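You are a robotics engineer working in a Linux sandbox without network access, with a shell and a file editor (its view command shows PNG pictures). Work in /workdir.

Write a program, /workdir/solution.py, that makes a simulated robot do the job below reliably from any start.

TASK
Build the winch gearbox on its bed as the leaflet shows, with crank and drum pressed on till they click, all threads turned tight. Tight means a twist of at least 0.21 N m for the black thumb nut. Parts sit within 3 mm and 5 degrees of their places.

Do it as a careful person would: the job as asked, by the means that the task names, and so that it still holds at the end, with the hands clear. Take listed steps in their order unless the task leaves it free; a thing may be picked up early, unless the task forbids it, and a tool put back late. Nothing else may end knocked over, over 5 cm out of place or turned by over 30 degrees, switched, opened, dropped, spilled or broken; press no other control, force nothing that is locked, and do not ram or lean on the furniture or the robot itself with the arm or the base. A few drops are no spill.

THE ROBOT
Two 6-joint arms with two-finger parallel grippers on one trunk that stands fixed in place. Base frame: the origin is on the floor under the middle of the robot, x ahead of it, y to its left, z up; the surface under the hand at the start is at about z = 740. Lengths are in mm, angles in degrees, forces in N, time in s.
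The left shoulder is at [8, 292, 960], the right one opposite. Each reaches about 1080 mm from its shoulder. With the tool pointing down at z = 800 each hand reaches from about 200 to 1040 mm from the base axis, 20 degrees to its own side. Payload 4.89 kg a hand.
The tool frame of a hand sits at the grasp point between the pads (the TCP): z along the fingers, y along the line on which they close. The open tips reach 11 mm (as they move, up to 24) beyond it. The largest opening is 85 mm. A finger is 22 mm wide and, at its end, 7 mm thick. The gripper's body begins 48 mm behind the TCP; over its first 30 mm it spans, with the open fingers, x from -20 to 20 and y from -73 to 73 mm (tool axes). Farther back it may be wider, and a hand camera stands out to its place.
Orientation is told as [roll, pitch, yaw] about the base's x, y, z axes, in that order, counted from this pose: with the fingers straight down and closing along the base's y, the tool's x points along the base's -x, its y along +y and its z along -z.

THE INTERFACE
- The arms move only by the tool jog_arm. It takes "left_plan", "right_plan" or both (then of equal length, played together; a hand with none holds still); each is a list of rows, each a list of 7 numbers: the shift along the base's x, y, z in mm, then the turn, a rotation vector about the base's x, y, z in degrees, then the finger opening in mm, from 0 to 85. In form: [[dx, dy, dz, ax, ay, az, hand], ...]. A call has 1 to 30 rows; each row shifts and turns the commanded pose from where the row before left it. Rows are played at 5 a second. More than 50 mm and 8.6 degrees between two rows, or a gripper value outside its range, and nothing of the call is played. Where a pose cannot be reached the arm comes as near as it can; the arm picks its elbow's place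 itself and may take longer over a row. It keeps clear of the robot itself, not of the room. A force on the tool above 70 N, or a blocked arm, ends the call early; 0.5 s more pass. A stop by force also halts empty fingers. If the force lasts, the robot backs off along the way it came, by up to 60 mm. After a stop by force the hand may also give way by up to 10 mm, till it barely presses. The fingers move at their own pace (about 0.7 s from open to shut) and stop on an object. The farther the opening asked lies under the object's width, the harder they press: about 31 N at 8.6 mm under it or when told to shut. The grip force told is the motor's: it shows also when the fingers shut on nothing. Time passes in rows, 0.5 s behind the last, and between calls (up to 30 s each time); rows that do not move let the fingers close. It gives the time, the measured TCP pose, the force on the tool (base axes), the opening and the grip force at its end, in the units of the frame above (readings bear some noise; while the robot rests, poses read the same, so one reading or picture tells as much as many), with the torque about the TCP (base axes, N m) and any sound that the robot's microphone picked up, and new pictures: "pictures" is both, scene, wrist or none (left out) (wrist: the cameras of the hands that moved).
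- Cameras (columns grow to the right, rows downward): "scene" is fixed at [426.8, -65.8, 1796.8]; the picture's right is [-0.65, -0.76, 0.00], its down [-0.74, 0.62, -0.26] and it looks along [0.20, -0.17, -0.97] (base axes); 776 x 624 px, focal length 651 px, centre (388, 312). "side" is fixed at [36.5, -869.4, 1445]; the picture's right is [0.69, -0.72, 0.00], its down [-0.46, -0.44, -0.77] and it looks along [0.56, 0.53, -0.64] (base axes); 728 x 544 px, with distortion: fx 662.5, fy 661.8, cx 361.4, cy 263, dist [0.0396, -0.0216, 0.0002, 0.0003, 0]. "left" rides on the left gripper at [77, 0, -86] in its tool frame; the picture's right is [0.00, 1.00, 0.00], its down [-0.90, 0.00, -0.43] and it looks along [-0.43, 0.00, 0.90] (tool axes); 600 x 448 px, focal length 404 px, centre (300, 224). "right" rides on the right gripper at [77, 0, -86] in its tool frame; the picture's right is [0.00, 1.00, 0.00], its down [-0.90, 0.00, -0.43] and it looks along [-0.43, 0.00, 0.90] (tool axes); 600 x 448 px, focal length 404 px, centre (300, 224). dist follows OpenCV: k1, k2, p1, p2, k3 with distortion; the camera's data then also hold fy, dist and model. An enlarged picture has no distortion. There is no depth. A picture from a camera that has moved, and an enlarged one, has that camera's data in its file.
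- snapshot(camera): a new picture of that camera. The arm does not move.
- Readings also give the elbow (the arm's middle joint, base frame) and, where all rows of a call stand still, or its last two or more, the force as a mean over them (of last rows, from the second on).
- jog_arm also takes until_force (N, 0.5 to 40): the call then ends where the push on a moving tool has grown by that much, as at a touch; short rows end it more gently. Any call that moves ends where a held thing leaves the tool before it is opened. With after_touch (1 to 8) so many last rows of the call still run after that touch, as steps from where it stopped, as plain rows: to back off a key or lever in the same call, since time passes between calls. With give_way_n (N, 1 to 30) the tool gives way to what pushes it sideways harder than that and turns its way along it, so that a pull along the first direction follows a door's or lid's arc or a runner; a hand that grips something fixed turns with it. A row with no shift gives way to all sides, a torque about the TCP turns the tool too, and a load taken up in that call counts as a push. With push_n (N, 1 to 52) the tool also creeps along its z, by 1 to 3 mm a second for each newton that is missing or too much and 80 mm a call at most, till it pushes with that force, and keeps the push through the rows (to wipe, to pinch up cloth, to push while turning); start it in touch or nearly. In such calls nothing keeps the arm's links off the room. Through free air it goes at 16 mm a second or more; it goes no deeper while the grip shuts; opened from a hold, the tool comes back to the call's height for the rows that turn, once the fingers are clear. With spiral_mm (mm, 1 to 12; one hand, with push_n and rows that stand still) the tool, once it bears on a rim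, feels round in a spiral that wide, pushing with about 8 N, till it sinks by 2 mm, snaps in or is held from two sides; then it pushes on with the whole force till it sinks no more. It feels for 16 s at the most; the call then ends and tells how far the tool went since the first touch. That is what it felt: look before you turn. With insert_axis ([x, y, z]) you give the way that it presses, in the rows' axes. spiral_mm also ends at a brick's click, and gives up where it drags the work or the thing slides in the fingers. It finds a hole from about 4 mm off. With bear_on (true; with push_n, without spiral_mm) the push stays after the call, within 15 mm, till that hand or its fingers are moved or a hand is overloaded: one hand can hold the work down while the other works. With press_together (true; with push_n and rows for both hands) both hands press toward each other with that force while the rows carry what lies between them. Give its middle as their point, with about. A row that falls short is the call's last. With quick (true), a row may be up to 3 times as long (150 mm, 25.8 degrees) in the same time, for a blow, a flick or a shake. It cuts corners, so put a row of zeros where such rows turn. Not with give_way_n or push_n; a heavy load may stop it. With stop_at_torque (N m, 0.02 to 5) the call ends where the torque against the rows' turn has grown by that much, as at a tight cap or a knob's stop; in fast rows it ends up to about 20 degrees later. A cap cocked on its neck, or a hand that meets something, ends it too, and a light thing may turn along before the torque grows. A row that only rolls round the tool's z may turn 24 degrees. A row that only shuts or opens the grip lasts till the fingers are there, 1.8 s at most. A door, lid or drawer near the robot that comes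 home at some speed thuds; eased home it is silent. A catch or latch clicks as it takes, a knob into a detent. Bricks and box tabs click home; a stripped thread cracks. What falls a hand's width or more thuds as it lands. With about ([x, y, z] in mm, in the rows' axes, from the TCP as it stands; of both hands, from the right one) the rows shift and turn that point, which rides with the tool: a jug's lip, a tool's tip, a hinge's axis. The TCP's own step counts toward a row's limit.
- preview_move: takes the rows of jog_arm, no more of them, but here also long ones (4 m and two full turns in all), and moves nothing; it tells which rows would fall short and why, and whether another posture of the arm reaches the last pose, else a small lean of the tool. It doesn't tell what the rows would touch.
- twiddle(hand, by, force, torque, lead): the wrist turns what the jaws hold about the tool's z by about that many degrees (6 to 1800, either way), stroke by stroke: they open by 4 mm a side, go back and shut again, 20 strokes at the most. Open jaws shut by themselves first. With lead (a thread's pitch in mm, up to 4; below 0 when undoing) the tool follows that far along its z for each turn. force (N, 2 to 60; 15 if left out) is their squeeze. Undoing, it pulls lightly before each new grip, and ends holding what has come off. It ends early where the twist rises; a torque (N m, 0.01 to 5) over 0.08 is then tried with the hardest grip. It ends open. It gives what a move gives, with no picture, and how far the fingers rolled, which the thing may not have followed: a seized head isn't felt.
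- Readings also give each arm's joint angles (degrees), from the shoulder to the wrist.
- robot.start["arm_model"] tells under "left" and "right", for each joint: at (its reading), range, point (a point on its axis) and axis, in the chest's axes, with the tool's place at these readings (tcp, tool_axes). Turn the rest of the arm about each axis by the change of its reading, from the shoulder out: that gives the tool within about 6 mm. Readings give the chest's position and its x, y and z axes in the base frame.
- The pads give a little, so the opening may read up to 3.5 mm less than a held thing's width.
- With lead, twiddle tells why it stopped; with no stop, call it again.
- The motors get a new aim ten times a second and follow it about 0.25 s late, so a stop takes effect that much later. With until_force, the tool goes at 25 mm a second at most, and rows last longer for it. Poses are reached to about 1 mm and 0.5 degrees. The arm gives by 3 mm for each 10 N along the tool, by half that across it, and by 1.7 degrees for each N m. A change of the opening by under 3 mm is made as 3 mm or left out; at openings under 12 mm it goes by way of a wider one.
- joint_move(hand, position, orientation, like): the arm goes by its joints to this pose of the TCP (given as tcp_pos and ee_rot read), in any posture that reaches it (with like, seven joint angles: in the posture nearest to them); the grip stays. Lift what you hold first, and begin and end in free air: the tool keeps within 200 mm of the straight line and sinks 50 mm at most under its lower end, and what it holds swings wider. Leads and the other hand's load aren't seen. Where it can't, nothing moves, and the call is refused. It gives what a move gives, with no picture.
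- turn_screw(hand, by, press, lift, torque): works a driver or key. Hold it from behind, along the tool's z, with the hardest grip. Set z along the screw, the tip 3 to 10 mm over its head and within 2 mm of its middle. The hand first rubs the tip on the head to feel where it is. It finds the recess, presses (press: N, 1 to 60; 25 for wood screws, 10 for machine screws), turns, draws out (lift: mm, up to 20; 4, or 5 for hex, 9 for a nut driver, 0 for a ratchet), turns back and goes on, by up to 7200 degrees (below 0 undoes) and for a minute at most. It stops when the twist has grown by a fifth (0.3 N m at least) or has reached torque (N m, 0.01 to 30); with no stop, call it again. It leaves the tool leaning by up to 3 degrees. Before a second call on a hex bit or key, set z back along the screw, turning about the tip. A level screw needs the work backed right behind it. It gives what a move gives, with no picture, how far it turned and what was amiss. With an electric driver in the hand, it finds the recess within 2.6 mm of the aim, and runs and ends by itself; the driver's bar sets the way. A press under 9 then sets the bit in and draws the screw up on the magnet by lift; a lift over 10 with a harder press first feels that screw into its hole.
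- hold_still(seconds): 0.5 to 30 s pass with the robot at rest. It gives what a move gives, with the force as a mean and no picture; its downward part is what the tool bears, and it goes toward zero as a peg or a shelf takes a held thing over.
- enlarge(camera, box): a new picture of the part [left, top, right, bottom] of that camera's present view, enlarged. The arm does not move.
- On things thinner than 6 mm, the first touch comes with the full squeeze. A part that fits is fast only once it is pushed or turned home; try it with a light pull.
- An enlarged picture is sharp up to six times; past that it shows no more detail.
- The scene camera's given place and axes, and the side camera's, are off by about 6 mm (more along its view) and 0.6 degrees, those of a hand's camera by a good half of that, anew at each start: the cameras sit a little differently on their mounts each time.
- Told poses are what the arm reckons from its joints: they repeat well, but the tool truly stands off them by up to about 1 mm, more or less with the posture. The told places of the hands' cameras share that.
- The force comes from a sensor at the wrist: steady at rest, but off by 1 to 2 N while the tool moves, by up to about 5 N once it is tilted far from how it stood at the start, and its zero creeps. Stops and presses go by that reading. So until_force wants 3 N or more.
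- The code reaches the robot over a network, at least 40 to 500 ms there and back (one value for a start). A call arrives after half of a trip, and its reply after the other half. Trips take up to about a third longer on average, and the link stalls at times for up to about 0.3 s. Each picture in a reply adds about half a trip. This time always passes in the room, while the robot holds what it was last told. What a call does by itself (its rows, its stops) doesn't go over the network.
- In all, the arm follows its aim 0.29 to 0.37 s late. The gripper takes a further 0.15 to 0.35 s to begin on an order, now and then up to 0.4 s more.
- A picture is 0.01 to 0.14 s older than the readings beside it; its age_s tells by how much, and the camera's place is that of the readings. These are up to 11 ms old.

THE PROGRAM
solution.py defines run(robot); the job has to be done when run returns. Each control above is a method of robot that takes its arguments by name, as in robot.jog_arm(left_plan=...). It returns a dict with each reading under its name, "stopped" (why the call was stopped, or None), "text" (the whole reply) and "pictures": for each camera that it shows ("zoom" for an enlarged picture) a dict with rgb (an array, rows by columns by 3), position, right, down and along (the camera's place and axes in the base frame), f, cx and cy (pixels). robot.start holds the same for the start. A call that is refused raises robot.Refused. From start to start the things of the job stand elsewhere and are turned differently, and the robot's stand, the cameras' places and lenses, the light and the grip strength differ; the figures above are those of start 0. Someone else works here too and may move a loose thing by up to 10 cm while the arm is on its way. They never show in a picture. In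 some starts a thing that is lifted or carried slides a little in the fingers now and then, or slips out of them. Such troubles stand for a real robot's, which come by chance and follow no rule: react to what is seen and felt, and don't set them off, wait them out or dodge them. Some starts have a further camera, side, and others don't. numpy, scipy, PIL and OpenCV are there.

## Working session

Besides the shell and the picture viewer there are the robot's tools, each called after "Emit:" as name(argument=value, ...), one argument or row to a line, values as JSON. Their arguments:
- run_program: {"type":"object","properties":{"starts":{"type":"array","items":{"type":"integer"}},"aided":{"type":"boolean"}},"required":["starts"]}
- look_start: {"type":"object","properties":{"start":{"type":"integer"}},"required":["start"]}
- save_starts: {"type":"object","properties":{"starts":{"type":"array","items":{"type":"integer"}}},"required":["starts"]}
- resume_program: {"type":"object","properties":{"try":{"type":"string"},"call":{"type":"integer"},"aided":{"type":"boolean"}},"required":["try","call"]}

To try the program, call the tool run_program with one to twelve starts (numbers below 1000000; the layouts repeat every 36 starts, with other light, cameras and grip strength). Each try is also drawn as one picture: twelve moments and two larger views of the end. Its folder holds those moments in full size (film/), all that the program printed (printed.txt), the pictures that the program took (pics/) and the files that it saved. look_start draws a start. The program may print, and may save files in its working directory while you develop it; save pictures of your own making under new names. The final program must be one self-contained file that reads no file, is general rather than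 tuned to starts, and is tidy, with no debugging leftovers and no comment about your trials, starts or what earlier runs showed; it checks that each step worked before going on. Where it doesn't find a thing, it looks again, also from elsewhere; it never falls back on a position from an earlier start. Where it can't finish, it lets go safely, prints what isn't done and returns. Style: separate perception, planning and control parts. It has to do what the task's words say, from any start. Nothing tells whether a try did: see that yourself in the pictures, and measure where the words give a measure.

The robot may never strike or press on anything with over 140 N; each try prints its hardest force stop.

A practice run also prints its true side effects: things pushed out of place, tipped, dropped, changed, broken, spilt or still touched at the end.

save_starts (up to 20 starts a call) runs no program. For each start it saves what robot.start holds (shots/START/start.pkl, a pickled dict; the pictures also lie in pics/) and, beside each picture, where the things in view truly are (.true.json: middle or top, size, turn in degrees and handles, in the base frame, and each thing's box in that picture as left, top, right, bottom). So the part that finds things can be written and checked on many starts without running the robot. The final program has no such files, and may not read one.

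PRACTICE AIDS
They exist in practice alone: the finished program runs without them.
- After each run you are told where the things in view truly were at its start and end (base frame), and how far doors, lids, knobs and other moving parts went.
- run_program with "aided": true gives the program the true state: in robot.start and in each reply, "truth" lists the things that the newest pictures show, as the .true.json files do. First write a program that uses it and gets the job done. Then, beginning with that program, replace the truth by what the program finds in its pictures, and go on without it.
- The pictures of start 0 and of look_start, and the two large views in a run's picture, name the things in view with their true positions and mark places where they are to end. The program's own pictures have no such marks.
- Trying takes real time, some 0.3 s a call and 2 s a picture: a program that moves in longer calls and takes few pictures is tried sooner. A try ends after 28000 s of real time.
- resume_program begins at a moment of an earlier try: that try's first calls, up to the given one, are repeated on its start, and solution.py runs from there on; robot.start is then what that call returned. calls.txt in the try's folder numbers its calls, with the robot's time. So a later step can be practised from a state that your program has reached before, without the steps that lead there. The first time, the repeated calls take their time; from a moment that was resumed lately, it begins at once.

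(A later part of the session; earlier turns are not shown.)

```bash
cd /workdir; cat src/00_head* src/10_kit* src/20_views*
```

```text
"""Builds the winch gearbox on its bed, in the order of the leaflet.

Units are mm, degrees and N; places are in the robot's base frame unless said otherwise.
The file has five parts: geometry, the kit, perception, planning, and control.
"""
import copy
import itertools
from collections import Counter
from dataclasses import dataclass, field
from functools import cache

import cv2
import numpy as np
from scipy.optimize import least_squares
from scipy.spatial import ConvexHull
from scipy.spatial.transform import Rotation


class Trouble(Exception):
    """Something did not go as planned; the text says what."""


class Defeat(Exception):
    """The job cannot go on; the text says why."""


# ======================================================================================
# Geometry
# ======================================================================================

UP = np.array([0.0, 0.0, 1.0])
FINGERS_DOWN = np.diag([-1.0, 1.0, -1.0])


def turned(vector):
    """The rotation matrix of a rotation vector."""
    return Rotation.from_rotvec(np.asarray(vector, float), degrees=True).as_matrix()


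def heading(degrees):
    """The level unit vector at that angle from x."""
    a = np.radians(degrees)
    return np.stack([np.cos(a), np.sin(a), np.zeros_like(a)], -1)


def bearing(vector):
    return float(np.degrees(np.arctan2(vector[1], vector[0])))


def wrapped(angle, period=360.0):
    return (angle + period / 2) % period - period / 2


def circle(radius, z=0.0, count=24, x=0.0):
    return radius * heading(np.arange(count) * 360.0 / count) + [x, 0.0, z]


def grid(*axes):
    """All combinations of the given values, one per row."""
    return np.stack(np.meshgrid(*axes, indexing="ij"), -1).reshape(-1, len(axes)).astype(float)


@dataclass
class Pose:
    at: np.ndarray
    axes: np.ndarray = field(default_factory=lambda: np.eye(3))

    @staticmethod
    def level(at, yaw=0.0):
        return Pose(np.array(at, float), turned(UP * yaw))

    @property
    def yaw(self):
        return bearing(self.axes[:, 0])

    def __call__(self, points):
        return np.asarray(points, float) @ self.axes.T + self.at

    def __matmul__(self, other):
        return Pose(self(other.at), self.axes @ other.axes)

    def inverse(self):
        return Pose(-self.axes.T @ self.at, self.axes.T)

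    def shifted(self, by):
        return Pose(self.at + by, self.axes)


def box(low, high):
    return grid(*zip(low, high))


def cylinder(radius, bottom, top, x=0.0, count=20):
    return np.vstack([circle(radius, bottom, count, x), circle(radius, top, count, x)])


# A stance is a tool pose written as [x, y, z, roll, lean, yaw]. The lean is a turn about the
# line on which the fingers close; a positive one raises the hand camera.
ROLL, LEAN, YAW = 3, 4, 5


def tool_axes(stances):
    return Rotation.from_euler("xyz", np.asarray(stances)[..., 3:], degrees=True).as_matrix() @ FINGERS_DOWN


def tool_pose(stance):
    return Pose(np.array(stance[:3], float), tool_axes(stance))


def stance_of(pose):
    turn = pose.axes @ FINGERS_DOWN
    sines, cosines = [turn[2, 1], -turn[2, 0], turn[1, 0]], [turn[2, 2], np.hypot(*turn[2, 1:]), turn[0, 0]]
    return np.append(pose.at, np.degrees(np.arctan2(sines, cosines)))


def raised(stances, by):
    return np.asarray(stances, float) + [0, 0, by, 0, 0, 0]
# ======================================================================================
# The kit and the robot
# ======================================================================================

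@dataclass
class Girth:
    """A stretch of a part that the pads can hold from both sides."""
    width: float
    low: float
    high: float
    tips: float     # the best height for the finger tips
    x: float = 0.0


@dataclass(eq=False)
class Kind:
    """A kind of thing. A part's frame has z along its bore and its origin in the middle of its foot."""
    name: str
    colour: str
    bodies: list            # convex bodies that enclose it
    painted: list = None    # convex bodies that its colour fills, where these differ
    rings: list = ()        # round edges seen from above: (x, z, radius)
    girths: list = ()       # where it can be held; by the first to put it in
    period: float = 0.0     # the turn after which it looks the same; 0 for round parts
    sides: tuple = (0,)     # the turns of the hand from which it can be held
    mark: tuple = (2.3, 6)  # the radii at which its ends look dark and light, as bore and face do
    plain_top: bool = False     # whether only its foot has that mark
    toothed: bool = False
    reversible: bool = False    # whether it may go in upside down

    @property
    def height(self):
        return max(body[:, 2].max() for body in self.painted or self.bodies)


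@dataclass(eq=False)
class Thing:
    kind: Kind
    pose: Pose

    @property
    def middle(self):
        return self.pose(UP * self.kind.height / 2)

    @property
    def tilt(self):
        return np.degrees(np.arccos(np.clip(self.pose.axes[2, 2], -1, 1)))

    @property
    def upright(self):
        return self.tilt < 5

    def bodies(self):
        return [self.pose(body) for body in self.kind.bodies]

    def painted(self):
        return [self.pose(body) for body in self.kind.painted or self.kind.bodies]


def flipped(kind, pose):
    """The pose of the part turned upside down in its place."""
    return pose @ Pose(UP * kind.height, turned([180, 0, 0]))


# The bed's frame lies on the bench under its middle, with x from CRANK to DRUM.
SHAFTS = 38.1 * np.array([-1.5, -0.5, 0.5, 1.5])
POSTS = np.array([-108.25, 108.25])
PLATE_TOP, BUSH_TOP, POST_TOP, AXLE_TOP, STUD_TOP = 12.0, 30.0, 61.0, 72.0, 85.0
BUSH_RINGS = [(0, BUSH_TOP - 0.6, 10.0), (0, BUSH_TOP, 5.4), (0, BUSH_TOP - 1.3, 4.1)]
RACK_SLOTS = np.array([-45.0, -15.0, 15.0, 45.0])
RACK_FLOOR = 5.0


def spacer(name, colour, height):
    rings = [(0, height - 0.4, 8.0), (0, height, 5.2), (0, height - 1.0, 4.2)]
    return Kind(name, colour, [cylinder(8, 0, height)], rings=rings,
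                girths=[Girth(16, 0, height, 2.5)], reversible=True)


def shaft_rings(top):
    return [(0, top - 1.6, 7.6), (0, top, 6.1), (0, top, 4.3)]


def bridge_rings():
    holes = zip([*POSTS, *SHAFTS], [4.25, 4.25, 7.75, 4.25, 4.25, 7.75])
    return [ring for x, radius in holes for ring in ((x, 6.5, radius), (x, 8.0, radius + 1.5))]


WHEEL_RINGS = [(0, 8.0, 18.4), (0, 7.6, 22.0)]
WHEEL = Girth(54, 0, 8, 1)
AXLE = Kind("axle", "glint", [cylinder(4, 0, 60)], rings=[(0, 60, 2.6), (0, 58.6, 4.0)],
            girths=[Girth(8, 24, 58, 32)], reversible=True)
AXLE_END = Kind("axle end", "steel", [cylinder(3.6, 58.6, 60)])
SHORT_SPACER = spacer("short spacer", "blue", 10)
LONG_SPACER = spacer("long spacer", "orange", 20)
PINION = Kind("crank pinion", "yellow", [cylinder(15, 0, 9), cylinder(7.5, 9, 55)],
              [cylinder(12.5, 0, 8), cylinder(7.5, 8, 55)], shaft_rings(55),
              girths=[Girth(15, 11, 53, 28)], toothed=True)
DOUBLE_GEAR = Kind("double gear", "purple", [cylinder(27, 0, 8), cylinder(15, 8, 19)],
                   [cylinder(25, 0, 8), cylinder(13, 8, 19)], [(0, 19, 4.25), (0, 19, 9.2)] + WHEEL_RINGS,
                   girths=[Girth(29, 9, 19, 10.5), WHEEL], toothed=True)
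DRUM_GEAR = Kind("drum gear", "teal", [cylinder(27, 0, 8), cylinder(7.5, 8, 35)],
                 [cylinder(25, 0, 8), cylinder(7.5, 8, 35)], shaft_rings(35) + WHEEL_RINGS,
                 girths=[Girth(15, 11, 33, 12), WHEEL], toothed=True)
BRIDGE = Kind("bridge", "grey", [box([-124, -15, 0], [124, 15, 8])],
              [box([-124, -15, 7], [124, 15, 8])], bridge_rings(),
              girths=[Girth(30, 0, 8, -2, x) for x in (0, 50, -50, 85, -85)], period=180, reversible=True)
NUT = Kind("thumb nut", "black", [cylinder(14.8, 3, 14), cylinder(10, 0, 3)], rings=[(0, 14, 4.3), (0, 14, 14.5)],
           girths=[Girth(29, 3, 14, 3)], mark=(11, 6), plain_top=True)
CRANK_BODY = [cylinder(12, 0, 22), box([0, -6.5, 14], [32, 6.5, 20])]
CRANK = Kind("crank", "yellow", CRANK_BODY + [cylinder(5, 20, 40, x=26)], CRANK_BODY, [(0, 22, 11.7), (26, 39.5, 4.6)],
             girths=[Girth(24, 0, 22, 3), Girth(10, 24, 39, 25, x=26)],
             period=360, sides=(0, 180, 25, -25, 155, -155, 80, -80, 100, -100), mark=(4, 10.5), plain_top=True)
DRUM = Kind("drum", "teal", [cylinder(21, 0, 3), cylinder(13.5, 3, 25), cylinder(21, 25, 28)], rings=[(0, 28, 20.8)],
            girths=[Girth(42, 24.4, 28, 1.5), Girth(42, 0, 3.6, 1.5)], mark=(4, 10.5), plain_top=True)

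RACK = Kind("axle rack", "wood", [box([-62, -18, 0], [62, 18, 22])])
REST = Kind("bridge rest", "wood",
            [box([x - 7, -24, 0], [x + 7, 24, 12]) for x in (-82, 82)] + [box([-78, -5, 0], [78, 5, 4])])
# The leaflet's frame lies in the middle of its front edge, with x away from the reader.
LEAFLET = Kind("leaflet", "paper", [np.array([[x, y, z] for y in (-210, 210)
                                              for x, z in ((0, 0), (193, 0), (193, 265))], float)])
PLATE = Kind("bed", "slate", [box([-137, -43, 0], [137, 43, PLATE_TOP])])
BED = ([PLATE]
       + [Kind("bush", colour, [cylinder(10, PLATE_TOP, BUSH_TOP, x)])
          for x, colour in zip(SHAFTS, ("yellow", "grey", "grey", "teal"))]
       + [Kind("label", colour, [box([x - 27, -40, PLATE_TOP - 1], [x + 27, -21, PLATE_TOP])])
          for x, colour in ((-57, "yellow"), (57, "teal"))]
       + [Kind("screw", "steel", [cylinder(4.5, PLATE_TOP - 1, PLATE_TOP, x) + [0, y, 0]])
          for x, y in grid([-126, 126], [-35, 35])]
       + [Kind("post", "steel", [cylinder(8, PLATE_TOP, POST_TOP, x), cylinder(4, POST_TOP, STUD_TOP, x)])
          for x in POSTS])


@dataclass
class Seat:
    """Where a part belongs on the bed, with the heights of its foot on the way there."""
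    title: str
    kind: Kind
    x: float
    entry: float          # where it meets its hole or pin
    rest: float           # how far it slides on
    home: float = None    # where it ends when screwed or pressed

    def pose(self, bed, z):
        return bed @ Pose.level([self.x, 0, z])


STEPS = ([Seat(f"axle {k + 1}", AXLE, x, BUSH_TOP, PLATE_TOP) for k, x in enumerate(SHAFTS)]
         + [Seat("short spacer", SHORT_SPACER, SHAFTS[2], AXLE_TOP, BUSH_TOP),
            Seat("long spacer", LONG_SPACER, SHAFTS[3], AXLE_TOP, BUSH_TOP),
            Seat("crank pinion", PINION, SHAFTS[0], AXLE_TOP, BUSH_TOP),
            Seat("first double gear", DOUBLE_GEAR, SHAFTS[1], AXLE_TOP, BUSH_TOP),
            Seat("second double gear", DOUBLE_GEAR, SHAFTS[2], AXLE_TOP, BUSH_TOP + 10),
            Seat("drum gear", DRUM_GEAR, SHAFTS[3], AXLE_TOP, BUSH_TOP + 20),
            Seat("bridge", BRIDGE, 0, STUD_TOP, POST_TOP)]
         + [Seat(f"thumb nut {k + 1}", NUT, x, STUD_TOP, 77, 69) for k, x in enumerate(POSTS)]
         + [Seat("drum", DRUM, SHAFTS[3], STUD_TOP, 72, 71), Seat("crank", CRANK, SHAFTS[0], STUD_TOP, 72, 71)])
KIT = Counter(seat.kind for seat in STEPS)
TWINS = [kind for kind in KIT if sum(other.colour == kind.colour for other in KIT) > 1]
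THREAD_PITCH, NUT_TORQUE = 1.25, 0.3

# Hue, its spread, and the ranges of saturation and value, after white_balance. A second entry is for glare or shade.
COLOURS = {
    "blue": [(224, 26, (0.3, 2), (0.15, 2))],
    "orange": [(19, 9, (0.68, 2), (0.22, 2)), (18, 7, (0.58, 2), (0.5, 2))],
    "yellow": [(49, 11, (0.58, 2), (0.3, 2))],
    "purple": [(322, 28, (0.14, 2), (0.1, 2)), (345, 17, (0.12, 0.34), (0.3, 2))],
    "teal": [(165, 22, (0.25, 2), (0.12, 2))],
    "red": [(0, 12, (0.5, 2), (0.2, 2))],
    "black": [(0, 200, (-1, 0.28), (-1, 0.6)), (0, 200, (-1, 2), (-1, 0.17))],
    "grey": [(0, 200, (-1, 0.24), (0.38, 2))],
    "steel": [(0, 200, (-1, 0.3), (0.35, 2))],
    "glint": [(0, 200, (-1, 0.3), (0.35, 2))],
    "paper": [(0, 200, (-1, 0.2), (0.5, 2))],
    "slate": [(0, 200, (-1, 0.3), (0.15, 0.5))],
    "wood": [(30, 12, (0.24, 0.68), (0.2, 2))],
}

BENCH_TOP = 740.0
# Opposite corners, from the bed: of the bench, of the builder's own part of it, and of that less a safe border.
BENCH_AREA = np.array([[-330.0, -1000.0, 0.0], [430.0, 900.0, 0.0]])
OWN_AREA = np.array([[-340.0, -600.0, 0.0], [440.0, 560.0, 0.0]])
CARRY_AREA = np.array([[-240.0, -480.0, 0.0], [330.0, 350.0, 0.0]])
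OTHER = {"left": "right", "right": "left"}
SHOULDERS = {"left": np.array([60.0, 420.0, 960.0]), "right": np.array([60.0, -420.0, 960.0])}
WRIST_OFFSETS = {"left": -134.0, "right": 134.0}
UPPER_ARM, FOREARM, WRIST_LINK, HAND_LENGTH = 425.0, 392.2, 100.0, 242.0
PARKED = {"left": np.array([420.0, 480.0, 1120.0, 0, 0, 0]), "right": np.array([450.0, -600.0, 1120.0, 0, 0, 0])}
CAMERA_AT, CAMERA_TILT = np.array([77.0, 0.0, -86.0]), 25.5
FULL_OPENING, PAD_HALF_WIDTH, PAD_LENGTH = 85.0, 11.0, 37.0
WRIST_BODIES = [cylinder(42, -290, -80), box([58, -22, -133], [114, 22, -77]), box([30, -12, -125], [60, 12, -95])]


def tip_depth(opening):
    """How far the finger tips reach beyond the TCP."""
    return np.interp(opening, [0, 12, 25, 40, 60, 85], [24.0, 24.3, 23.9, 22.6, 19.0, 11.0])


def finger_bodies(opening, margin=0.0):
    """Pads, links and palm in the tool frame."""
    inner, tip = opening / 2 - margin, tip_depth(opening) + margin
    wide, span = PAD_HALF_WIDTH + margin, 63 + opening / 8
    pad = np.vstack([box([-wide, inner, tip], [wide, inner + 8 + 2 * margin, tip]),
                     box([-wide, inner, tip - 40], [wide, inner + 20 + 2 * margin, tip - 40])])
    link = np.vstack([box([-wide - 3, inner + 2, tip - 36], [wide + 3, inner + 28, tip - 36]),
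                      box([-wide - 9, min(inner, 8), -55], [wide + 9, span, -55])])
    return [body * [1, side, 1] for body in (pad, link) for side in (1, -1)] + [box([-21, -span, -80], [21, span, -48])]
# ======================================================================================
# Perception: pictures
# ======================================================================================

WOOD = np.array([140.0, 108.0, 72.0])
PALE = {"grey", "steel", "glint", "paper"}
LOOK_ALIKES = {"black": PALE | {"black", "slate"}, "grey": PALE, "steel": PALE,
               "glint": set(COLOURS) - {"slate", "wood"}}


def camera_pose(picture):
    axes = np.column_stack([picture["right"], picture["down"], picture["along"]])
    return Pose(np.array(picture["position"], float), Rotation.from_matrix(axes).as_matrix())


def project(picture, camera, points):
    local = (np.asarray(points, float) - camera.at) @ camera.axes
    return local[..., :2] / np.maximum(local[..., 2:], 1.0) * picture["f"] + [picture["cx"] - 0.5, picture["cy"] - 0.5]


def white_balance(rgb, otherwise):
    """Gains that give the bench top its known colour, if the picture shows enough of it."""
    hue, sat, val = cv2.split(cv2.cvtColor(rgb.astype(np.float32) / 255, cv2.COLOR_RGB2HSV))
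    wood = (hue > 12) & (hue < 55) & (sat > 0.18) & (sat < 0.7) & (val > 0.2)
    return WOOD / np.median(rgb[wood], 0) if wood.mean() > 0.15 else otherwise


def band(values, low, high, soft):
    """1 between low and high, fading to 0 over the given width at both ends."""
    return np.clip(np.minimum(values - low, high - values) / soft + 0.5, 0, 1)


def disc(radius):
    return cv2.getStructuringElement(cv2.MORPH_ELLIPSE, (2 * int(radius) + 1,) * 2)


class View:
    """A hand camera's picture. The mount is the camera's true pose in the frame of its told one;
    `fingers` holds the convex bodies of the hand."""

    def __init__(self, picture, mount, gains, fingers):
        self.picture, self.fingers, self._maps = picture, fingers, {}
        self.rgb = picture["rgb"].astype(np.float32) * np.float32(gains / 255)
        self.shape = self.rgb.shape[:2]
        self.remount(mount)

    def remount(self, mount):
        self.camera = camera_pose(self.picture) @ mount
        self.clear = 1 - self.outline(self.fingers).astype(np.float32)

    def project(self, points):
        return project(self.picture, self.camera, points)

    def on_plane(self, pixels, z):
        flat = (np.asarray(pixels, float) + 0.5 - [self.picture["cx"], self.picture["cy"]]) / self.picture["f"]
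        rays = np.concatenate([flat, np.ones_like(flat[..., :1])], -1) @ self.camera.axes.T
        return self.camera.at + rays * (z - self.camera.at[2]) / rays[..., 2:]

    def depth(self, points):
        return (points - self.camera.at) @ self.camera.axes[:, 2]

    def scale(self, point):
        """Pixels per mm at that place."""
        return self.picture["f"] / max(self.depth(point), 1.0)

    def bench_scale(self):
        return self.scale(self.on_plane(np.array(self.shape[::-1]) / 2, BENCH_TOP))

    def sample(self, image, points):
        pixels = self.project(points).astype(np.float32)
        rows = pixels.reshape(-1, pixels.shape[-2], 2)
        values = np.concatenate([cv2.remap(image, rows[k:k + 30000], None, cv2.INTER_LINEAR)
                                 for k in range(0, len(rows), 30000)])
        return values.reshape(pixels.shape[:-1] + image.shape[2:])

    def outline(self, bodies, window=None):
        """The mask of convex bodies, in the whole picture or in [left, top, right, bottom]."""
        left, top, right, bottom = window or (0, 0, self.shape[1], self.shape[0])
        mask = np.zeros((bottom - top, right - left), np.uint8)
        for body in bodies:
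            ahead = self.depth(body) - 25
            front = ahead > 0
            if front.any():
                share = ahead[front, None] / (ahead[front, None] - ahead[~front])
                cut = body[front, None] + share[..., None] * (body[~front] - body[front, None])
                pixels = self.project(np.vstack([body[front], cut.reshape(-1, 3)])) - [left, top]
                cv2.fillConvexPoly(mask, cv2.convexHull(np.round(pixels * 16).astype(np.int32)), 1, shift=4)
        return mask

    def less(self, things, margin=0.0, within=None):
        """This view with the things and a margin round them blanked out, and with all beyond the body `within`."""
        view = copy.copy(self)
        hidden = self.outline([body for thing in things for body in thing.bodies()])
        view.clear = self.clear * (1 - cv2.dilate(hidden, disc(margin * self.bench_scale())))
        if within is not None:
            view.clear *= self.outline([within])
        return view

    def less_misleading(self, things, part):
        """This view less the things that look like the part or stand before it."""
        alike = LOOK_ALIKES.get(part.kind.colour, {part.kind.colour})
        hidden = [body for thing in things for body in thing.bodies() if thing.kind.colour in alike
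                  or (body[:, 2].max() > part.middle[2] and self.depth(body.mean(0)) < self.depth(part.middle))]
        return self.less([Thing(Kind("hidden", "", hidden), Pose(np.zeros(3)))], 1.0)

    def smooth(self, sigma):
        """The picture's square root, blurred by so many pixels."""
        key = round(max(sigma, 0.6), 1)
        if key not in self._maps:
            self._maps[key] = cv2.GaussianBlur(np.sqrt(self.rgb), (0, 0), key)
        return self._maps[key]

    def colour(self, name):
        """How much each pixel looks like that colour, from 0 to 1. A glint must also be a narrow
        streak that is brighter than its surroundings."""
        if name not in self._maps:
            rgb = cv2.GaussianBlur(self.rgb, (0, 0), 0.7)
            hue, sat, val = cv2.split(cv2.cvtColor(rgb, cv2.COLOR_RGB2HSV))
            total = np.zeros(self.shape, np.float32)
            for middle, spread, sats, vals in COLOURS[name]:
                total = np.maximum(total, band(wrapped(hue - middle), -spread, spread, 6)
                                   * band(sat, *sats, 0.06) * band(val, *vals, 0.05))
            if name == "glint":
                rise = cv2.morphologyEx(rgb.min(2), cv2.MORPH_TOPHAT, disc(5 * self.bench_scale()))
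                total *= band(rise / (rgb.min(2) + 0.05), 0.27, 2, 0.1)
            self._maps[name] = total.astype(np.float32)
        return self._maps[name]


def climb(score, start, steps, rounds=4, reach=2):
    """Coarse-to-fine search for the values with the best score, which takes rows of values."""
    best, steps = np.array(start, float), np.array(steps, float)
    offsets = grid(*[np.arange(-reach, reach + 1) if step else [0] for step in steps])
    for _ in range(rounds):
        for _ in range(4):
            winner = offsets[np.argmax(score(best + offsets * steps))]
            best = best + winner * steps
            if np.abs(winner).max() < reach:
                break
        steps = steps / 2
    return best


# ======================================================================================
# Perception: fitting round edges
# ======================================================================================

class Rings:
    """The round edges (x, z, radius) of something in a given pose. It is tried out in other places
    by rows [dx, dy, dz, turn about its own z]."""

    def __init__(self, rings, pose, count=36):
        self.pose = pose
        self.points = np.vstack([circle(radius, z, count, x) for x, z, radius in rings])
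        self.normals = np.tile(circle(1.0, count=count), (len(rings), 1))

    def placed(self, rows, outward):
        points = self.points + outward * self.normals
        along, across = heading(rows[:, 3])[:, None], heading(rows[:, 3] + 90)[:, None]
        return self.pose(points[:, :1] * along + points[:, 1:2] * across + points[:, 2:] * UP) + rows[:, None, :3]

    def steps(self, view, rows, width, outward=0.0):
        """The colour step across each edge point; 0 where it is hidden."""
        outer, inner = self.placed(rows, outward + width), self.placed(rows, outward - width)
        image = view.smooth(0.6 * width * view.scale(self.pose.at))
        step = np.linalg.norm(view.sample(image, outer) - view.sample(image, inner), axis=-1)
        return step * (view.sample(view.clear, outer) > 0.99) * (view.sample(view.clear, inner) > 0.99)

    def score(self, view, rows, width=None):
        width = width or max(0.25, 0.7 / view.scale(self.pose.at))
        return np.sqrt(self.steps(view, rows, width) + 0.01).mean(-1)

    def support(self, view, row):
        """The share of the visible edge points at which the picture has its strongest step close by."""
        width = max(0.3, 0.8 / view.scale(self.pose.at))
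        steps = np.array([self.steps(view, row[None], width, k * width)[0] for k in range(-3, 4)])
        found = (np.abs(steps.argmax(0) - 3) <= 1) & (steps.max(0) > 0.025)
        return found.sum() / max(np.count_nonzero(steps[3]), 0.4 * len(found))

    def moved(self, row):
        return (self.pose @ Pose.level([0, 0, 0], row[3])).shifted(row[:3])


def fit_rings(view, rings, guess, reach, turning=False):
    """Shifts a pose sideways, and turns it if asked, till its rings lie on edges.
    Gives the pose and how well the picture supports it."""
    edges, step = Rings(rings, guess), max(0.5, reach / 12)
    swing = np.degrees(1.3 / np.abs(edges.points[:, 0]).max()) if turning else 0.0
    span = np.arange(-reach, reach + 0.01, step)
    rows = grid(span, span, [0], swing * np.arange(-3, 4) if turning else [0])
    row = rows[np.argmax(edges.score(view, rows, step))]
    row = climb(lambda rows: edges.score(view, rows), row, [step / 2, step / 2, 0, swing / 2])
    return edges.moved(row), edges.support(view, row)


def sight_on_pin(views, kind, pose, rises):
    """By which of the rises the part sits over this pose; None if it is not on that upright line."""
    edges, play, supports = Rings(kind.rings, pose), np.arange(-1.2, 1.3, 0.4), []
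    for rise in rises:
        rows = grid(play, play, [rise], np.arange(-9, 10, 3) if kind is CRANK else [0])
        row = rows[np.argmax(sum(edges.score(view, rows) for view in views))]
        supports.append(np.mean([edges.support(view, row) for view in views]) - 0.05 * np.linalg.norm(row[:2]))
    return rises[np.argmax(supports)] if max(supports) > 0.42 else None


def calibrate(views, bed, bed_known):
    """How the hand camera truly sits and, unless known, where the bed is, from views of its bushes."""
    row_of_bushes = [(x, z, radius) for x in SHAFTS for _, z, radius in BUSH_RINGS]
    values = np.zeros(10)
    weights = np.array([0.03] * 3 + [0.3] * 3 + ([100.0] * 4 if bed_known else [0.001, 0.001, 1.0, 0.001]))

    def poses(values):
        return Pose(values[:3], turned(values[3:6])), (bed @ Pose.level([0, 0, 0], values[9])).shifted(values[6:9])

    def misses(values):
        mount, place = poses(values)
        errors = [(project(view.picture, camera_pose(view.picture) @ mount, place([x, 0, BUSH_TOP])) - pixel)
                  / view.scale(bed.at) for view, x, pixel in sightings]
        return np.append(errors, weights * values)

    for reach in (15.0, 15.0, 2.0):
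        mount, place = poses(values)
        sightings = []
        for view in views:
            view.remount(mount)
            whole, _ = fit_rings(view, row_of_bushes, place, reach)
            for x in SHAFTS:
                bush, support = fit_rings(view, BUSH_RINGS, Pose.level(whole([x, 0, 0])), 2.5)
                if support > 0.42:
                    sightings.append((view, x, view.project(bush([0, 0, BUSH_TOP]))))
        fit = least_squares(misses, values, loss="soft_l1", f_scale=0.3)
        values = fit.x
    if len(sightings) < 2.5 * len(views) or np.median(np.abs(fit.fun[:-10])) > 0.3:
        raise Trouble("the bushes are not seen well enough")
    return poses(values)
```

```bash
cd /workdir; cat src/22_find* src/24_fallen*
```

```text
# ======================================================================================
# Perception: flat things, in maps of the bench seen from above
# ======================================================================================

class Chart:
    """Several views laid over each other on level planes of a part of the bench."""

    def __init__(self, views, low, high, step=2.0):
        self.views, self.low, self.step = views, np.array(low[:2], float), step
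        self.xs, self.ys = (np.arange(a, b, step) for a, b in zip(low[:2], high[:2]))

    def layer(self, picture_of, z):
        """The mean over the views of picture_of(view) at that height, and where any view sees it."""
        points = grid(self.xs, self.ys, [z]).reshape(len(self.xs), len(self.ys), 3)
        weights = [view.sample(view.clear, points) for view in self.views]
        total = sum(w * view.sample(picture_of(view), points) for w, view in zip(weights, self.views))
        weight = sum(weights)
        return (total / np.maximum(weight, 1e-3)).astype(np.float32), (weight > 0.5).astype(np.float32)

    def colour(self, name, z):
        return self.layer(lambda view: view.colour(name), z)

    def mean(self, layer, bodies, yaw, unseen):
        """At every place, the layer's mean under the bodies' footprint turned by yaw."""
        values, seen = layer
        half = int(max(np.linalg.norm(body[:, :2], axis=1).max() for body in bodies) / self.step) + 2
        kernel = np.zeros((2 * half + 1, 2 * half + 1), np.uint8)
        for body in bodies:
            corners = Pose.level([0, 0, 0], yaw)(body)[:, 1::-1] / self.step + half
            cv2.fillConvexPoly(kernel, cv2.convexHull(np.round(corners * 16).astype(np.int32)), 1, shift=4)
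        filled = (values - unseen) * seen
        return cv2.filter2D(filled, -1, np.float32(kernel / kernel.sum()), borderType=cv2.BORDER_CONSTANT) + unseen

    def best(self, score_at, yaws, z):
        """The level pose with the highest score; score_at(yaw) gives a map of scores."""
        top = (-np.inf, None)
        for yaw in yaws:
            scores = score_at(yaw)
            i, j = np.unravel_index(np.argmax(scores), scores.shape)
            if scores[i, j] > top[0]:
                top = (float(scores[i, j]), Pose.level([self.xs[i], self.ys[j], z], yaw))
        return top[1], top[0]


def patch(x0, x1, y0, y1):
    return box([x0, y0, 0], [x1, y1, 0])


def frame_around(half_x, half_y, gap=2.0, width=6.0):
    x, y = half_x + gap, half_y + gap
    return [patch(-x, x, y, y + width), patch(-x, x, -y - width, -y),
            patch(x, x + width, -y, y), patch(-x - width, -x, -y, y)]


def find_bed(views, table):
    """The bed by its dark plate and its yellow and green bushes; x runs from CRANK to DRUM."""
    chart = Chart(views, [250, -800], [1150, 300], 3.0)
    plate = chart.colour("slate", table + PLATE_TOP)
    yellow, teal = (chart.colour(name, table + BUSH_TOP) for name in ("yellow", "teal"))

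    def score(yaw):
        bushes = np.minimum(chart.mean(yellow, [circle(9, x=SHAFTS[0])], yaw, 0),
                            chart.mean(teal, [circle(9, x=SHAFTS[3])], yaw, 0))
        return bushes + chart.mean(plate, [patch(-134, 134, -40, 40)], yaw, 0.3)

    pose, _ = chart.best(score, np.arange(-180, 180, 3), table)
    pose, quality = chart.best(score, pose.yaw + np.arange(-3, 3.1, 0.5), table)
    return pose if quality > 0.9 else None


def find_leaflets(views, bed):
    """The leaflets that stand behind the bed, by the white margin along their front edge."""
    chart = Chart(views, bed.at + [80, -700, 0], bed.at + [420, 1100, 0], 3.0)
    paper, wood = (chart.colour(name, bed.at[2]) for name in ("paper", "wood"))
    free, found = np.ones((len(chart.xs), len(chart.ys)), np.float32), []

    def score(yaw):
        ends = [patch(0, 12, 214, 240), patch(0, 12, -240, -214)]
        return free * (chart.mean(paper, [patch(2, 9, -208, 208)], yaw, 0.45)
                       + chart.mean(wood, [patch(-12, -3, -208, 208)], yaw, 0.6)
                       + 0.3 * chart.mean(wood, ends, yaw, 0.6))

    for _ in range(2):
        pose, quality = chart.best(score, np.arange(-16, 17, 1.0), bed.at[2])
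        if quality > 1.55:
            found.append(Thing(LEAFLET, pose))
            free[:, np.abs(chart.ys - pose.at[1]) < 420] = 0
    return found


def find_clutter(views, bed):
    """Boxes round the neighbour's red tray and orange model."""
    chart = Chart(views, bed.at + [-330, 380, 0], bed.at + [230, 900, 0], 4.0)
    found = []
    for colour, height, margin in (("red", 36.0, 4.0), ("orange", 112.0, 12.0)):
        mask = (chart.colour(colour, bed.at[2] + height - 4)[0] > 0.6).astype(np.uint8)
        _, _, stats, _ = cv2.connectedComponentsWithStats(cv2.morphologyEx(mask, cv2.MORPH_OPEN, np.ones((3, 3))))
        for j, i, dj, di, area in stats[1:]:
            if area * chart.step ** 2 > 1500:
                low = [chart.xs[i] - margin, chart.ys[j] - margin, 0]
                high = [chart.xs[i + di - 1] + margin, chart.ys[j + dj - 1] + margin, height + margin]
                found.append(Thing(Kind("clutter", colour, [box(low, high)]), Pose.level(UP * bed.at[2])))
    return found


def find_bridge(chart, z):
    """The bridge lying level with its underside at z."""
    grey = chart.colour("grey", z + BRIDGE.height)

    def score(yaw):
        return (chart.mean(grey, [patch(-122, 122, -13, 13)], yaw, 0.3)
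                - chart.mean(grey, frame_around(124, 15), yaw, 0.3))

    pose, _ = chart.best(score, np.arange(-180, 0, 4), z)
    pose, quality = chart.best(score, pose.yaw + np.arange(-3, 3.1, 1), z)
    return pose if quality > 0.5 else None


def find_rack(chart, table, axles):
    """The rack by its light top and the ends of so many axles in it."""
    top, ends = table + RACK.height, table + RACK_FLOOR + AXLE.height
    light = chart.layer(lambda view: np.log(view.rgb[..., 0] + 0.02), top)
    level = float(np.median(light[0][light[1] > 0]))
    wood, steel = chart.colour("wood", top), chart.colour("steel", ends)
    dots = chart.mean(steel, [circle(2.5)], 0, 0) - 1.5 * chart.mean(steel, frame_around(5, 5, 1, 3), 0, 0)
    dots = (cv2.dilate(np.clip(dots, 0, 0.5), np.ones((3, 3))), steel[1])

    def score(yaw):
        inside = [patch(-60, 60, -16, 16)]
        contrast = chart.mean(light, inside, yaw, level) - chart.mean(light, frame_around(62, 18, 1, 5), yaw, level)
        heads = chart.mean(dots, [circle(1.0, x=x) for x in RACK_SLOTS], yaw, 0)
        return (np.minimum(contrast, 0.35) + heads * 2 / max(axles, 2)) * (chart.mean(wood, inside, yaw, 0.5) > 0.7)

    pose, _ = chart.best(score, np.arange(-180, 0, 4), table)
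    pose, quality = chart.best(score, pose.yaw + np.arange(-3, 3.1, 1), table)
    return pose if quality > 0.3 else None


# ======================================================================================
# Perception: small parts, by their outlines
# ======================================================================================

def match_outline(view, kind, pose, reach):
    """Shifts the pose by up to `reach` so that the part's outline covers its colour best.
    The score is the colour's share inside the outline less its share just outside."""
    bodies = Thing(kind, pose).painted()
    middle = np.vstack(bodies).mean(0)
    scale, pixels = view.scale(middle), view.project(np.vstack(bodies))
    rim, shift = max(int(3.5 * scale), 2), int(reach * scale) + 1
    (left, top), (right, bottom) = pixels.min(0).astype(int) - rim - 1, pixels.max(0).astype(int) + rim + 3
    if right - left > 1500 or bottom - top > 1500:
        return pose, 0.0
    inside = view.outline(bodies, (left, top, right, bottom))
    around = cv2.dilate(inside, disc(rim)) - inside
    size = (right - left + 2 * shift, bottom - top + 2 * shift)
    origin = np.float32([[1, 0, shift - left], [0, 1, shift - top]])
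    seen, colour = (cv2.warpAffine(image, origin, size) for image in (view.clear, view.colour(kind.colour)))
    colour = seen * (cv2.morphologyEx(colour, cv2.MORPH_CLOSE, disc(4 * scale)) if kind.colour not in PALE else colour)
    shares = []
    for mask in (inside, around):
        mask = np.float32(mask / max(mask.sum(), 1))
        visible = cv2.matchTemplate(seen, mask, cv2.TM_CCORR)
        shares.append(cv2.matchTemplate(colour, mask, cv2.TM_CCORR) / np.maximum(visible, 0.75))
    _, score, _, place = cv2.minMaxLoc(shares[0] - shares[1])
    moved = view.on_plane(view.project(middle) + place - shift, middle[2])
    return pose.shifted(moved - middle), float(score)


def colour_spots(view, kind):
    """Pixels in the middle of patches of the part's colour that are about its size."""
    radius = min(np.linalg.norm(kind.bodies[0][0, :2]), 15.0)
    size = radius * view.bench_scale()
    colour = view.clear * view.colour(kind.colour)
    dense = cv2.GaussianBlur(colour, (0, 0), 0.8 * size) - cv2.GaussianBlur(colour, (0, 0), 2.5 * size)
    peaks = (dense >= cv2.dilate(dense, np.ones((int(2 * size) + 1,) * 2))) & (dense > 0.1)
    rows, columns = np.nonzero(peaks)
    return np.column_stack([columns, rows])[np.argsort(-dense[rows, columns])[:8]]


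def top_agrees(view, thing):
    """Whether its top is seen to be closed or bored, as it should be. That tells parts of one colour apart."""
    closed = thing.kind.plain_top
    points = thing.pose(np.vstack([circle(radius, thing.kind.height) for radius in range(10 if closed else 5)]))
    light = view.sample(view.rgb, points).max(1)
    evenness = light.min() / (light.max() + 0.001)
    return view.sample(view.clear, points).min() > 0.99 and (evenness > 0.8 if closed else evenness < 0.55)


def find_upright(view, kind, table):
    """Places in this view where such a part may stand, with their scores."""
    found = []
    for pixel in colour_spots(view, kind):
        pose = Pose.level(view.on_plane(pixel, table + kind.height / 2) - UP * kind.height / 2)
        for turns, reach in ((np.arange(0, 360, 20), 14), (np.arange(-12, 13, 4), 3)):
            pose, score = max((match_outline(view, kind, pose @ Pose.level([0, 0, 0], turn), reach)
                               for turn in (turns if kind.period else [0])), key=lambda match: match[1])
        if score > 0.55:
            thing = Thing(kind, pose)
            found.append((score - 0.3 * (kind in TWINS and not top_agrees(view, thing)), thing))
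    return found


def find_parts(views, wanted, table):
    """The best places for so many standing parts of each kind, no two on one spot."""
    matches = [match for kind in wanted for view in views for match in find_upright(view, kind, table)]
    found = []
    for _, thing in sorted(matches, key=lambda match: -match[0]):
        apart = all(np.linalg.norm((other.pose.at - thing.pose.at)[:2]) > 24 for other in found)
        if apart and sum(other.kind is thing.kind for other in found) < wanted[thing.kind]:
            found.append(thing)
    return found


def find_bare_spots(chart, table):
    """Places with bare bench top all round."""
    wood, seen = chart.colour("wood", table)
    size = 2 * int(45 / chart.step) + 1
    bare = cv2.blur(wood * seen, (size, size), borderType=cv2.BORDER_CONSTANT) > 0.88
    return grid(chart.xs[::6], chart.ys[::6], [table])[bare[::6, ::6].ravel()]


def sight(view, thing, others):
    """The exact pose of a standing thing that was seen about there before; None if it is gone."""
    kind = thing.kind
    shape = AXLE_END if kind is AXLE else kind
    pose, score = match_outline(view.less_misleading(others, Thing(shape, thing.pose)), shape, thing.pose, 12)
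    for guess, reach in [(pose, 3.0)] * (score > 0.4) + [(thing.pose, 8.0)]:
        pose, support = fit_rings(view, kind.rings, guess, reach, kind.period > 0)
        if support > 0.55:
            return pose
    return None
# ======================================================================================
# Perception: parts that were moved or have fallen, in any pose
# ======================================================================================

def colour_patches(view, shape, z):
    """Patches of the shape's colour that could be it, at about that height: the pixel in the middle
    of each, and by what factor its area is off."""
    usual = ConvexHull(np.vstack(shape.painted or shape.bodies)).area / 4
    mask = cv2.morphologyEx(np.uint8(view.colour(shape.colour) > 0.5), cv2.MORPH_CLOSE, disc(1.5 * view.bench_scale()))
    _, _, stats, middles = cv2.connectedComponentsWithStats(mask * np.uint8(view.clear))
    shares = [area / view.scale(view.on_plane(middle, z)) ** 2 / usual
              for area, middle in zip(stats[1:, cv2.CC_STAT_AREA], middles[1:])]
    return [(middle, max(share, 1 / share)) for middle, share in zip(middles[1:], shares) if 0.15 < share < 2.6]


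def likely_places(views, kind, table, near, examined):
    """Where else than at the examined places the views show something like the part, best first.
    A standing axle mirrors the bench and shows only its end."""
    ranked, places = [], []
    for shape, z in [(kind, table + 12)] + [(AXLE_END, table + AXLE.height)] * (kind is AXLE):
        for view in views:
            for pixel, odd in colour_patches(view, shape, z):
                place = view.on_plane(pixel, z)
                if all(np.linalg.norm(place - other) > 20 for other in examined):
                    ranked.append((np.linalg.norm(place - near) + 60 * odd, place))
    for _, place in sorted(ranked, key=lambda item: item[0]):
        if all(np.linalg.norm(place - other) > 35 for other in places):
            places.append(place)
    return places


def triangulate(views, shape, near):
    """The point near this one at which the rays to patches of the shape's colour meet; None if they don't."""
    planes, sums = [], []
    for view in views:
        patches = [(np.linalg.norm(view.on_plane(pixel, near[2]) - near) + 8 * odd, pixel)
                   for pixel, odd in colour_patches(view, shape, near[2])]
        if patches:
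            ray = view.on_plane(min(patches, key=lambda patch: patch[0])[1], near[2]) - view.camera.at
            planes.append(np.eye(3) - np.outer(ray, ray) / (ray @ ray))
            sums.append(planes[-1] @ view.camera.at)
    point = np.linalg.solve(sum(planes) + 0.003 * np.eye(3), sum(sums) + 0.003 * near)
    return point if len(planes) > 1 and np.linalg.norm(point - near) < 80 else None


class Silhouettes:
    """Fits a part's outline to its colour round a point in several views."""

    def __init__(self, views, kind, point):
        self.views, self.kind, self.bodies, self.sights = views, kind, kind.painted or kind.bodies, []
        self.middle = np.vstack(self.bodies).mean(0)
        self.radius = np.linalg.norm(np.vstack(self.bodies) - self.middle, axis=1).max()
        for view in views:
            pixel, half = view.project(point), (self.radius + 14) * view.scale(point)
            (left, top), (right, bottom) = (np.clip(pixel + d, 0, view.shape[::-1]).astype(int) for d in (-half, half))
            if right > left and bottom > top:
                colour, clear = (image[top:bottom, left:right] for image in (view.colour(kind.colour), view.clear))
                colour = clear * cv2.morphologyEx(colour, cv2.MORPH_CLOSE, disc(2 * view.scale(point)))
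                self.sights.append((view, (left, top, right, bottom), colour.copy(), clear.copy(), colour.sum()))

    def overlap(self, pose):
        """What outline and colour have in common, as a share of what either covers."""
        common, either = 0.0, 1.0
        for view, window, colour, clear, area in self.sights:
            mask = view.outline([pose(body) for body in self.bodies], window)
            both = colour[mask > 0].sum()
            common, either = common + both, either + area + clear[mask > 0].sum() - both
        return common / either

    def marks(self, pose):
        """How well the marks on its ends bear the pose out; the outline hardly tells which way up a part is."""
        evidence = 0.0
        for end, sign in ((pose, 1), (flipped(self.kind, pose), -1 if self.kind.plain_top else 1)):
            for view in self.views:
                sight_line = view.camera.at - end.at
                facing = -end.axes[:, 2] @ sight_line / np.linalg.norm(sight_line)
                dark, light = (view.sample(view.rgb, end(circle(radius))).mean() + 0.01 for radius in self.kind.mark)
                if facing > 0.25 and view.sample(view.clear, end(circle(max(self.kind.mark)))).mean() > 0.7:
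                    evidence += sign * facing * (0.8 - min(dark / light, 1.2))
        return 0.0 if self.kind.reversible else evidence / len(self.views)

    def centred(self, point, axes):
        return Pose(point - axes @ self.middle, axes)

    def overturned(self, pose):
        return self.centred(pose(self.middle), flipped(self.kind, pose).axes)

    def polish(self, pose, freedoms):
        """Nudges the pose ever more finely along these of the shifts and turns."""
        moves = (np.eye(6) * np.repeat([1, np.degrees(1.5 / self.radius)], 3))[freedoms]
        best = self.overlap(pose)
        for size in (4, 2, 1, 0.5):
            before = -1.0
            while best > before:
                before = best
                for move in size * np.vstack([moves, -moves]):
                    trial = self.centred(pose(self.middle) + move[:3], turned(move[3:]) @ pose.axes)
                    best, pose = max((best, pose), (self.overlap(trial), trial), key=lambda option: option[0])
        return pose

    def laid(self, pose, levels):
        """The pose turned on to the face that points down most nearly, and put on the nearest level."""
        corners = np.vstack(self.kind.bodies)
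        normals = ConvexHull(pose(corners)).equations[:, :3]
        turn = Rotation.align_vectors(-UP, normals[np.argmin(normals[:, 2])])[0].as_matrix()
        pose = self.centred(pose(self.middle), turn @ pose.axes)
        bottom = pose(corners)[:, 2].min()
        return pose.shifted(UP * (min(levels, key=lambda level: abs(level - bottom)) - bottom))

    def fit(self, point, levels):
        """The likeliest pose; lying flat on one of the levels counts in its favour."""
        turns = np.arange(0, self.kind.period or 1, 30)
        angles = [(turn, tilt, yaw) for turn in turns for tilt in range(0, 181, 18)
                  for yaw in np.linspace(0, 360, 1 + int(19 * np.sin(np.radians(tilt))), endpoint=False)]
        trials = [self.centred(point, axes) for axes in Rotation.from_euler("zyz", angles, degrees=True).as_matrix()]
        starts = []
        for pose in sorted(trials, key=self.overlap, reverse=True):
            if len(starts) < 6 and all(self.angle(pose, other) > 40 for other in starts):
                starts.append(pose)
        free = [self.polish(pose, range(6)) for pose in starts]
        free.append(self.polish(self.overturned(max(free, key=self.overlap)), range(6)))
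        free = [self.overturned(pose) if self.kind.reversible and pose.axes[2, 2] < 0 else pose for pose in free]
        flat = [self.polish(self.laid(pose, levels), [0, 1, 5]) for pose in free]
        options = [(pose, 0.0) for pose in free] + [(pose, 0.04) for pose in flat]
        return max(options, key=lambda option: self.overlap(option[0]) + 0.3 * self.marks(option[0]) + option[1])[0]

    def angle(self, a, b):
        cosines = (a.axes * b.axes).sum(0)[[0, 2] if self.kind.period else [2]]
        return np.degrees(np.arccos(np.clip((np.abs(cosines) if self.kind.reversible else cosines).min(), -1, 1)))


def find_standing_axle(views, near, table, known):
    """An axle that stands on the bench or on the bed's plate near that point, by the edges of its end."""
    views = [view.less([thing for thing in known if thing.kind.colour in ("steel", "glint")], 1.0) for view in views]
    rows = grid(np.arange(-30, 30.1), np.arange(-30, 30.1), [0], [0])
    for level in (table, table + PLATE_TOP):
        edges = Rings(AXLE.rings, Pose(np.append(near[:2], level)))
        row = rows[np.argmax(sum(edges.score(view, rows, 0.8) for view in views))]
        row = climb(lambda rows: sum(edges.score(view, rows) for view in views), row, [0.4, 0.4, 0, 0], rounds=2)
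        if np.mean([edges.support(view, row) for view in views]) > 0.5:
            return Thing(AXLE, edges.moved(row))
    return None


def find_pose(views, kind, near, known, levels_at):
    """The part of this kind near that point, however it lies; None if there is none.
    levels_at(point) gives the heights of what it could lie on, the bench first."""
    def cleared(point):
        rough = Thing(kind, Pose(point - UP * kind.height / 2))
        return [view.less_misleading(known, rough) for view in views]

    table = levels_at(near)[0]
    standing_axle = kind is AXLE and find_standing_axle(views, near, table, known)
    if standing_axle:
        return standing_axle
    near = np.append(near[:2], table + 12)
    point = triangulate(cleared(near), kind, near)
    if point is None:
        return None
    outlines = Silhouettes(cleared(point), kind, point)
    pose = outlines.fit(point, levels_at(point) + [table + REST.height] * (kind is BRIDGE))
    if outlines.overlap(pose) < 0.47:
        return None
    return Thing(kind, pose if kind.period else pose @ Pose.level([0, 0, 0], bearing(pose.axes[2])))


def find_again(views, thing, others, levels_at):
    """The pose of a thing that may have been pushed or toppled."""
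    for view in views if thing.upright else ():
        pose = sight(view, thing, others)
        if pose:
            return pose
    return (find_pose(views, thing.kind, thing.middle, others, levels_at) or thing).pose
```

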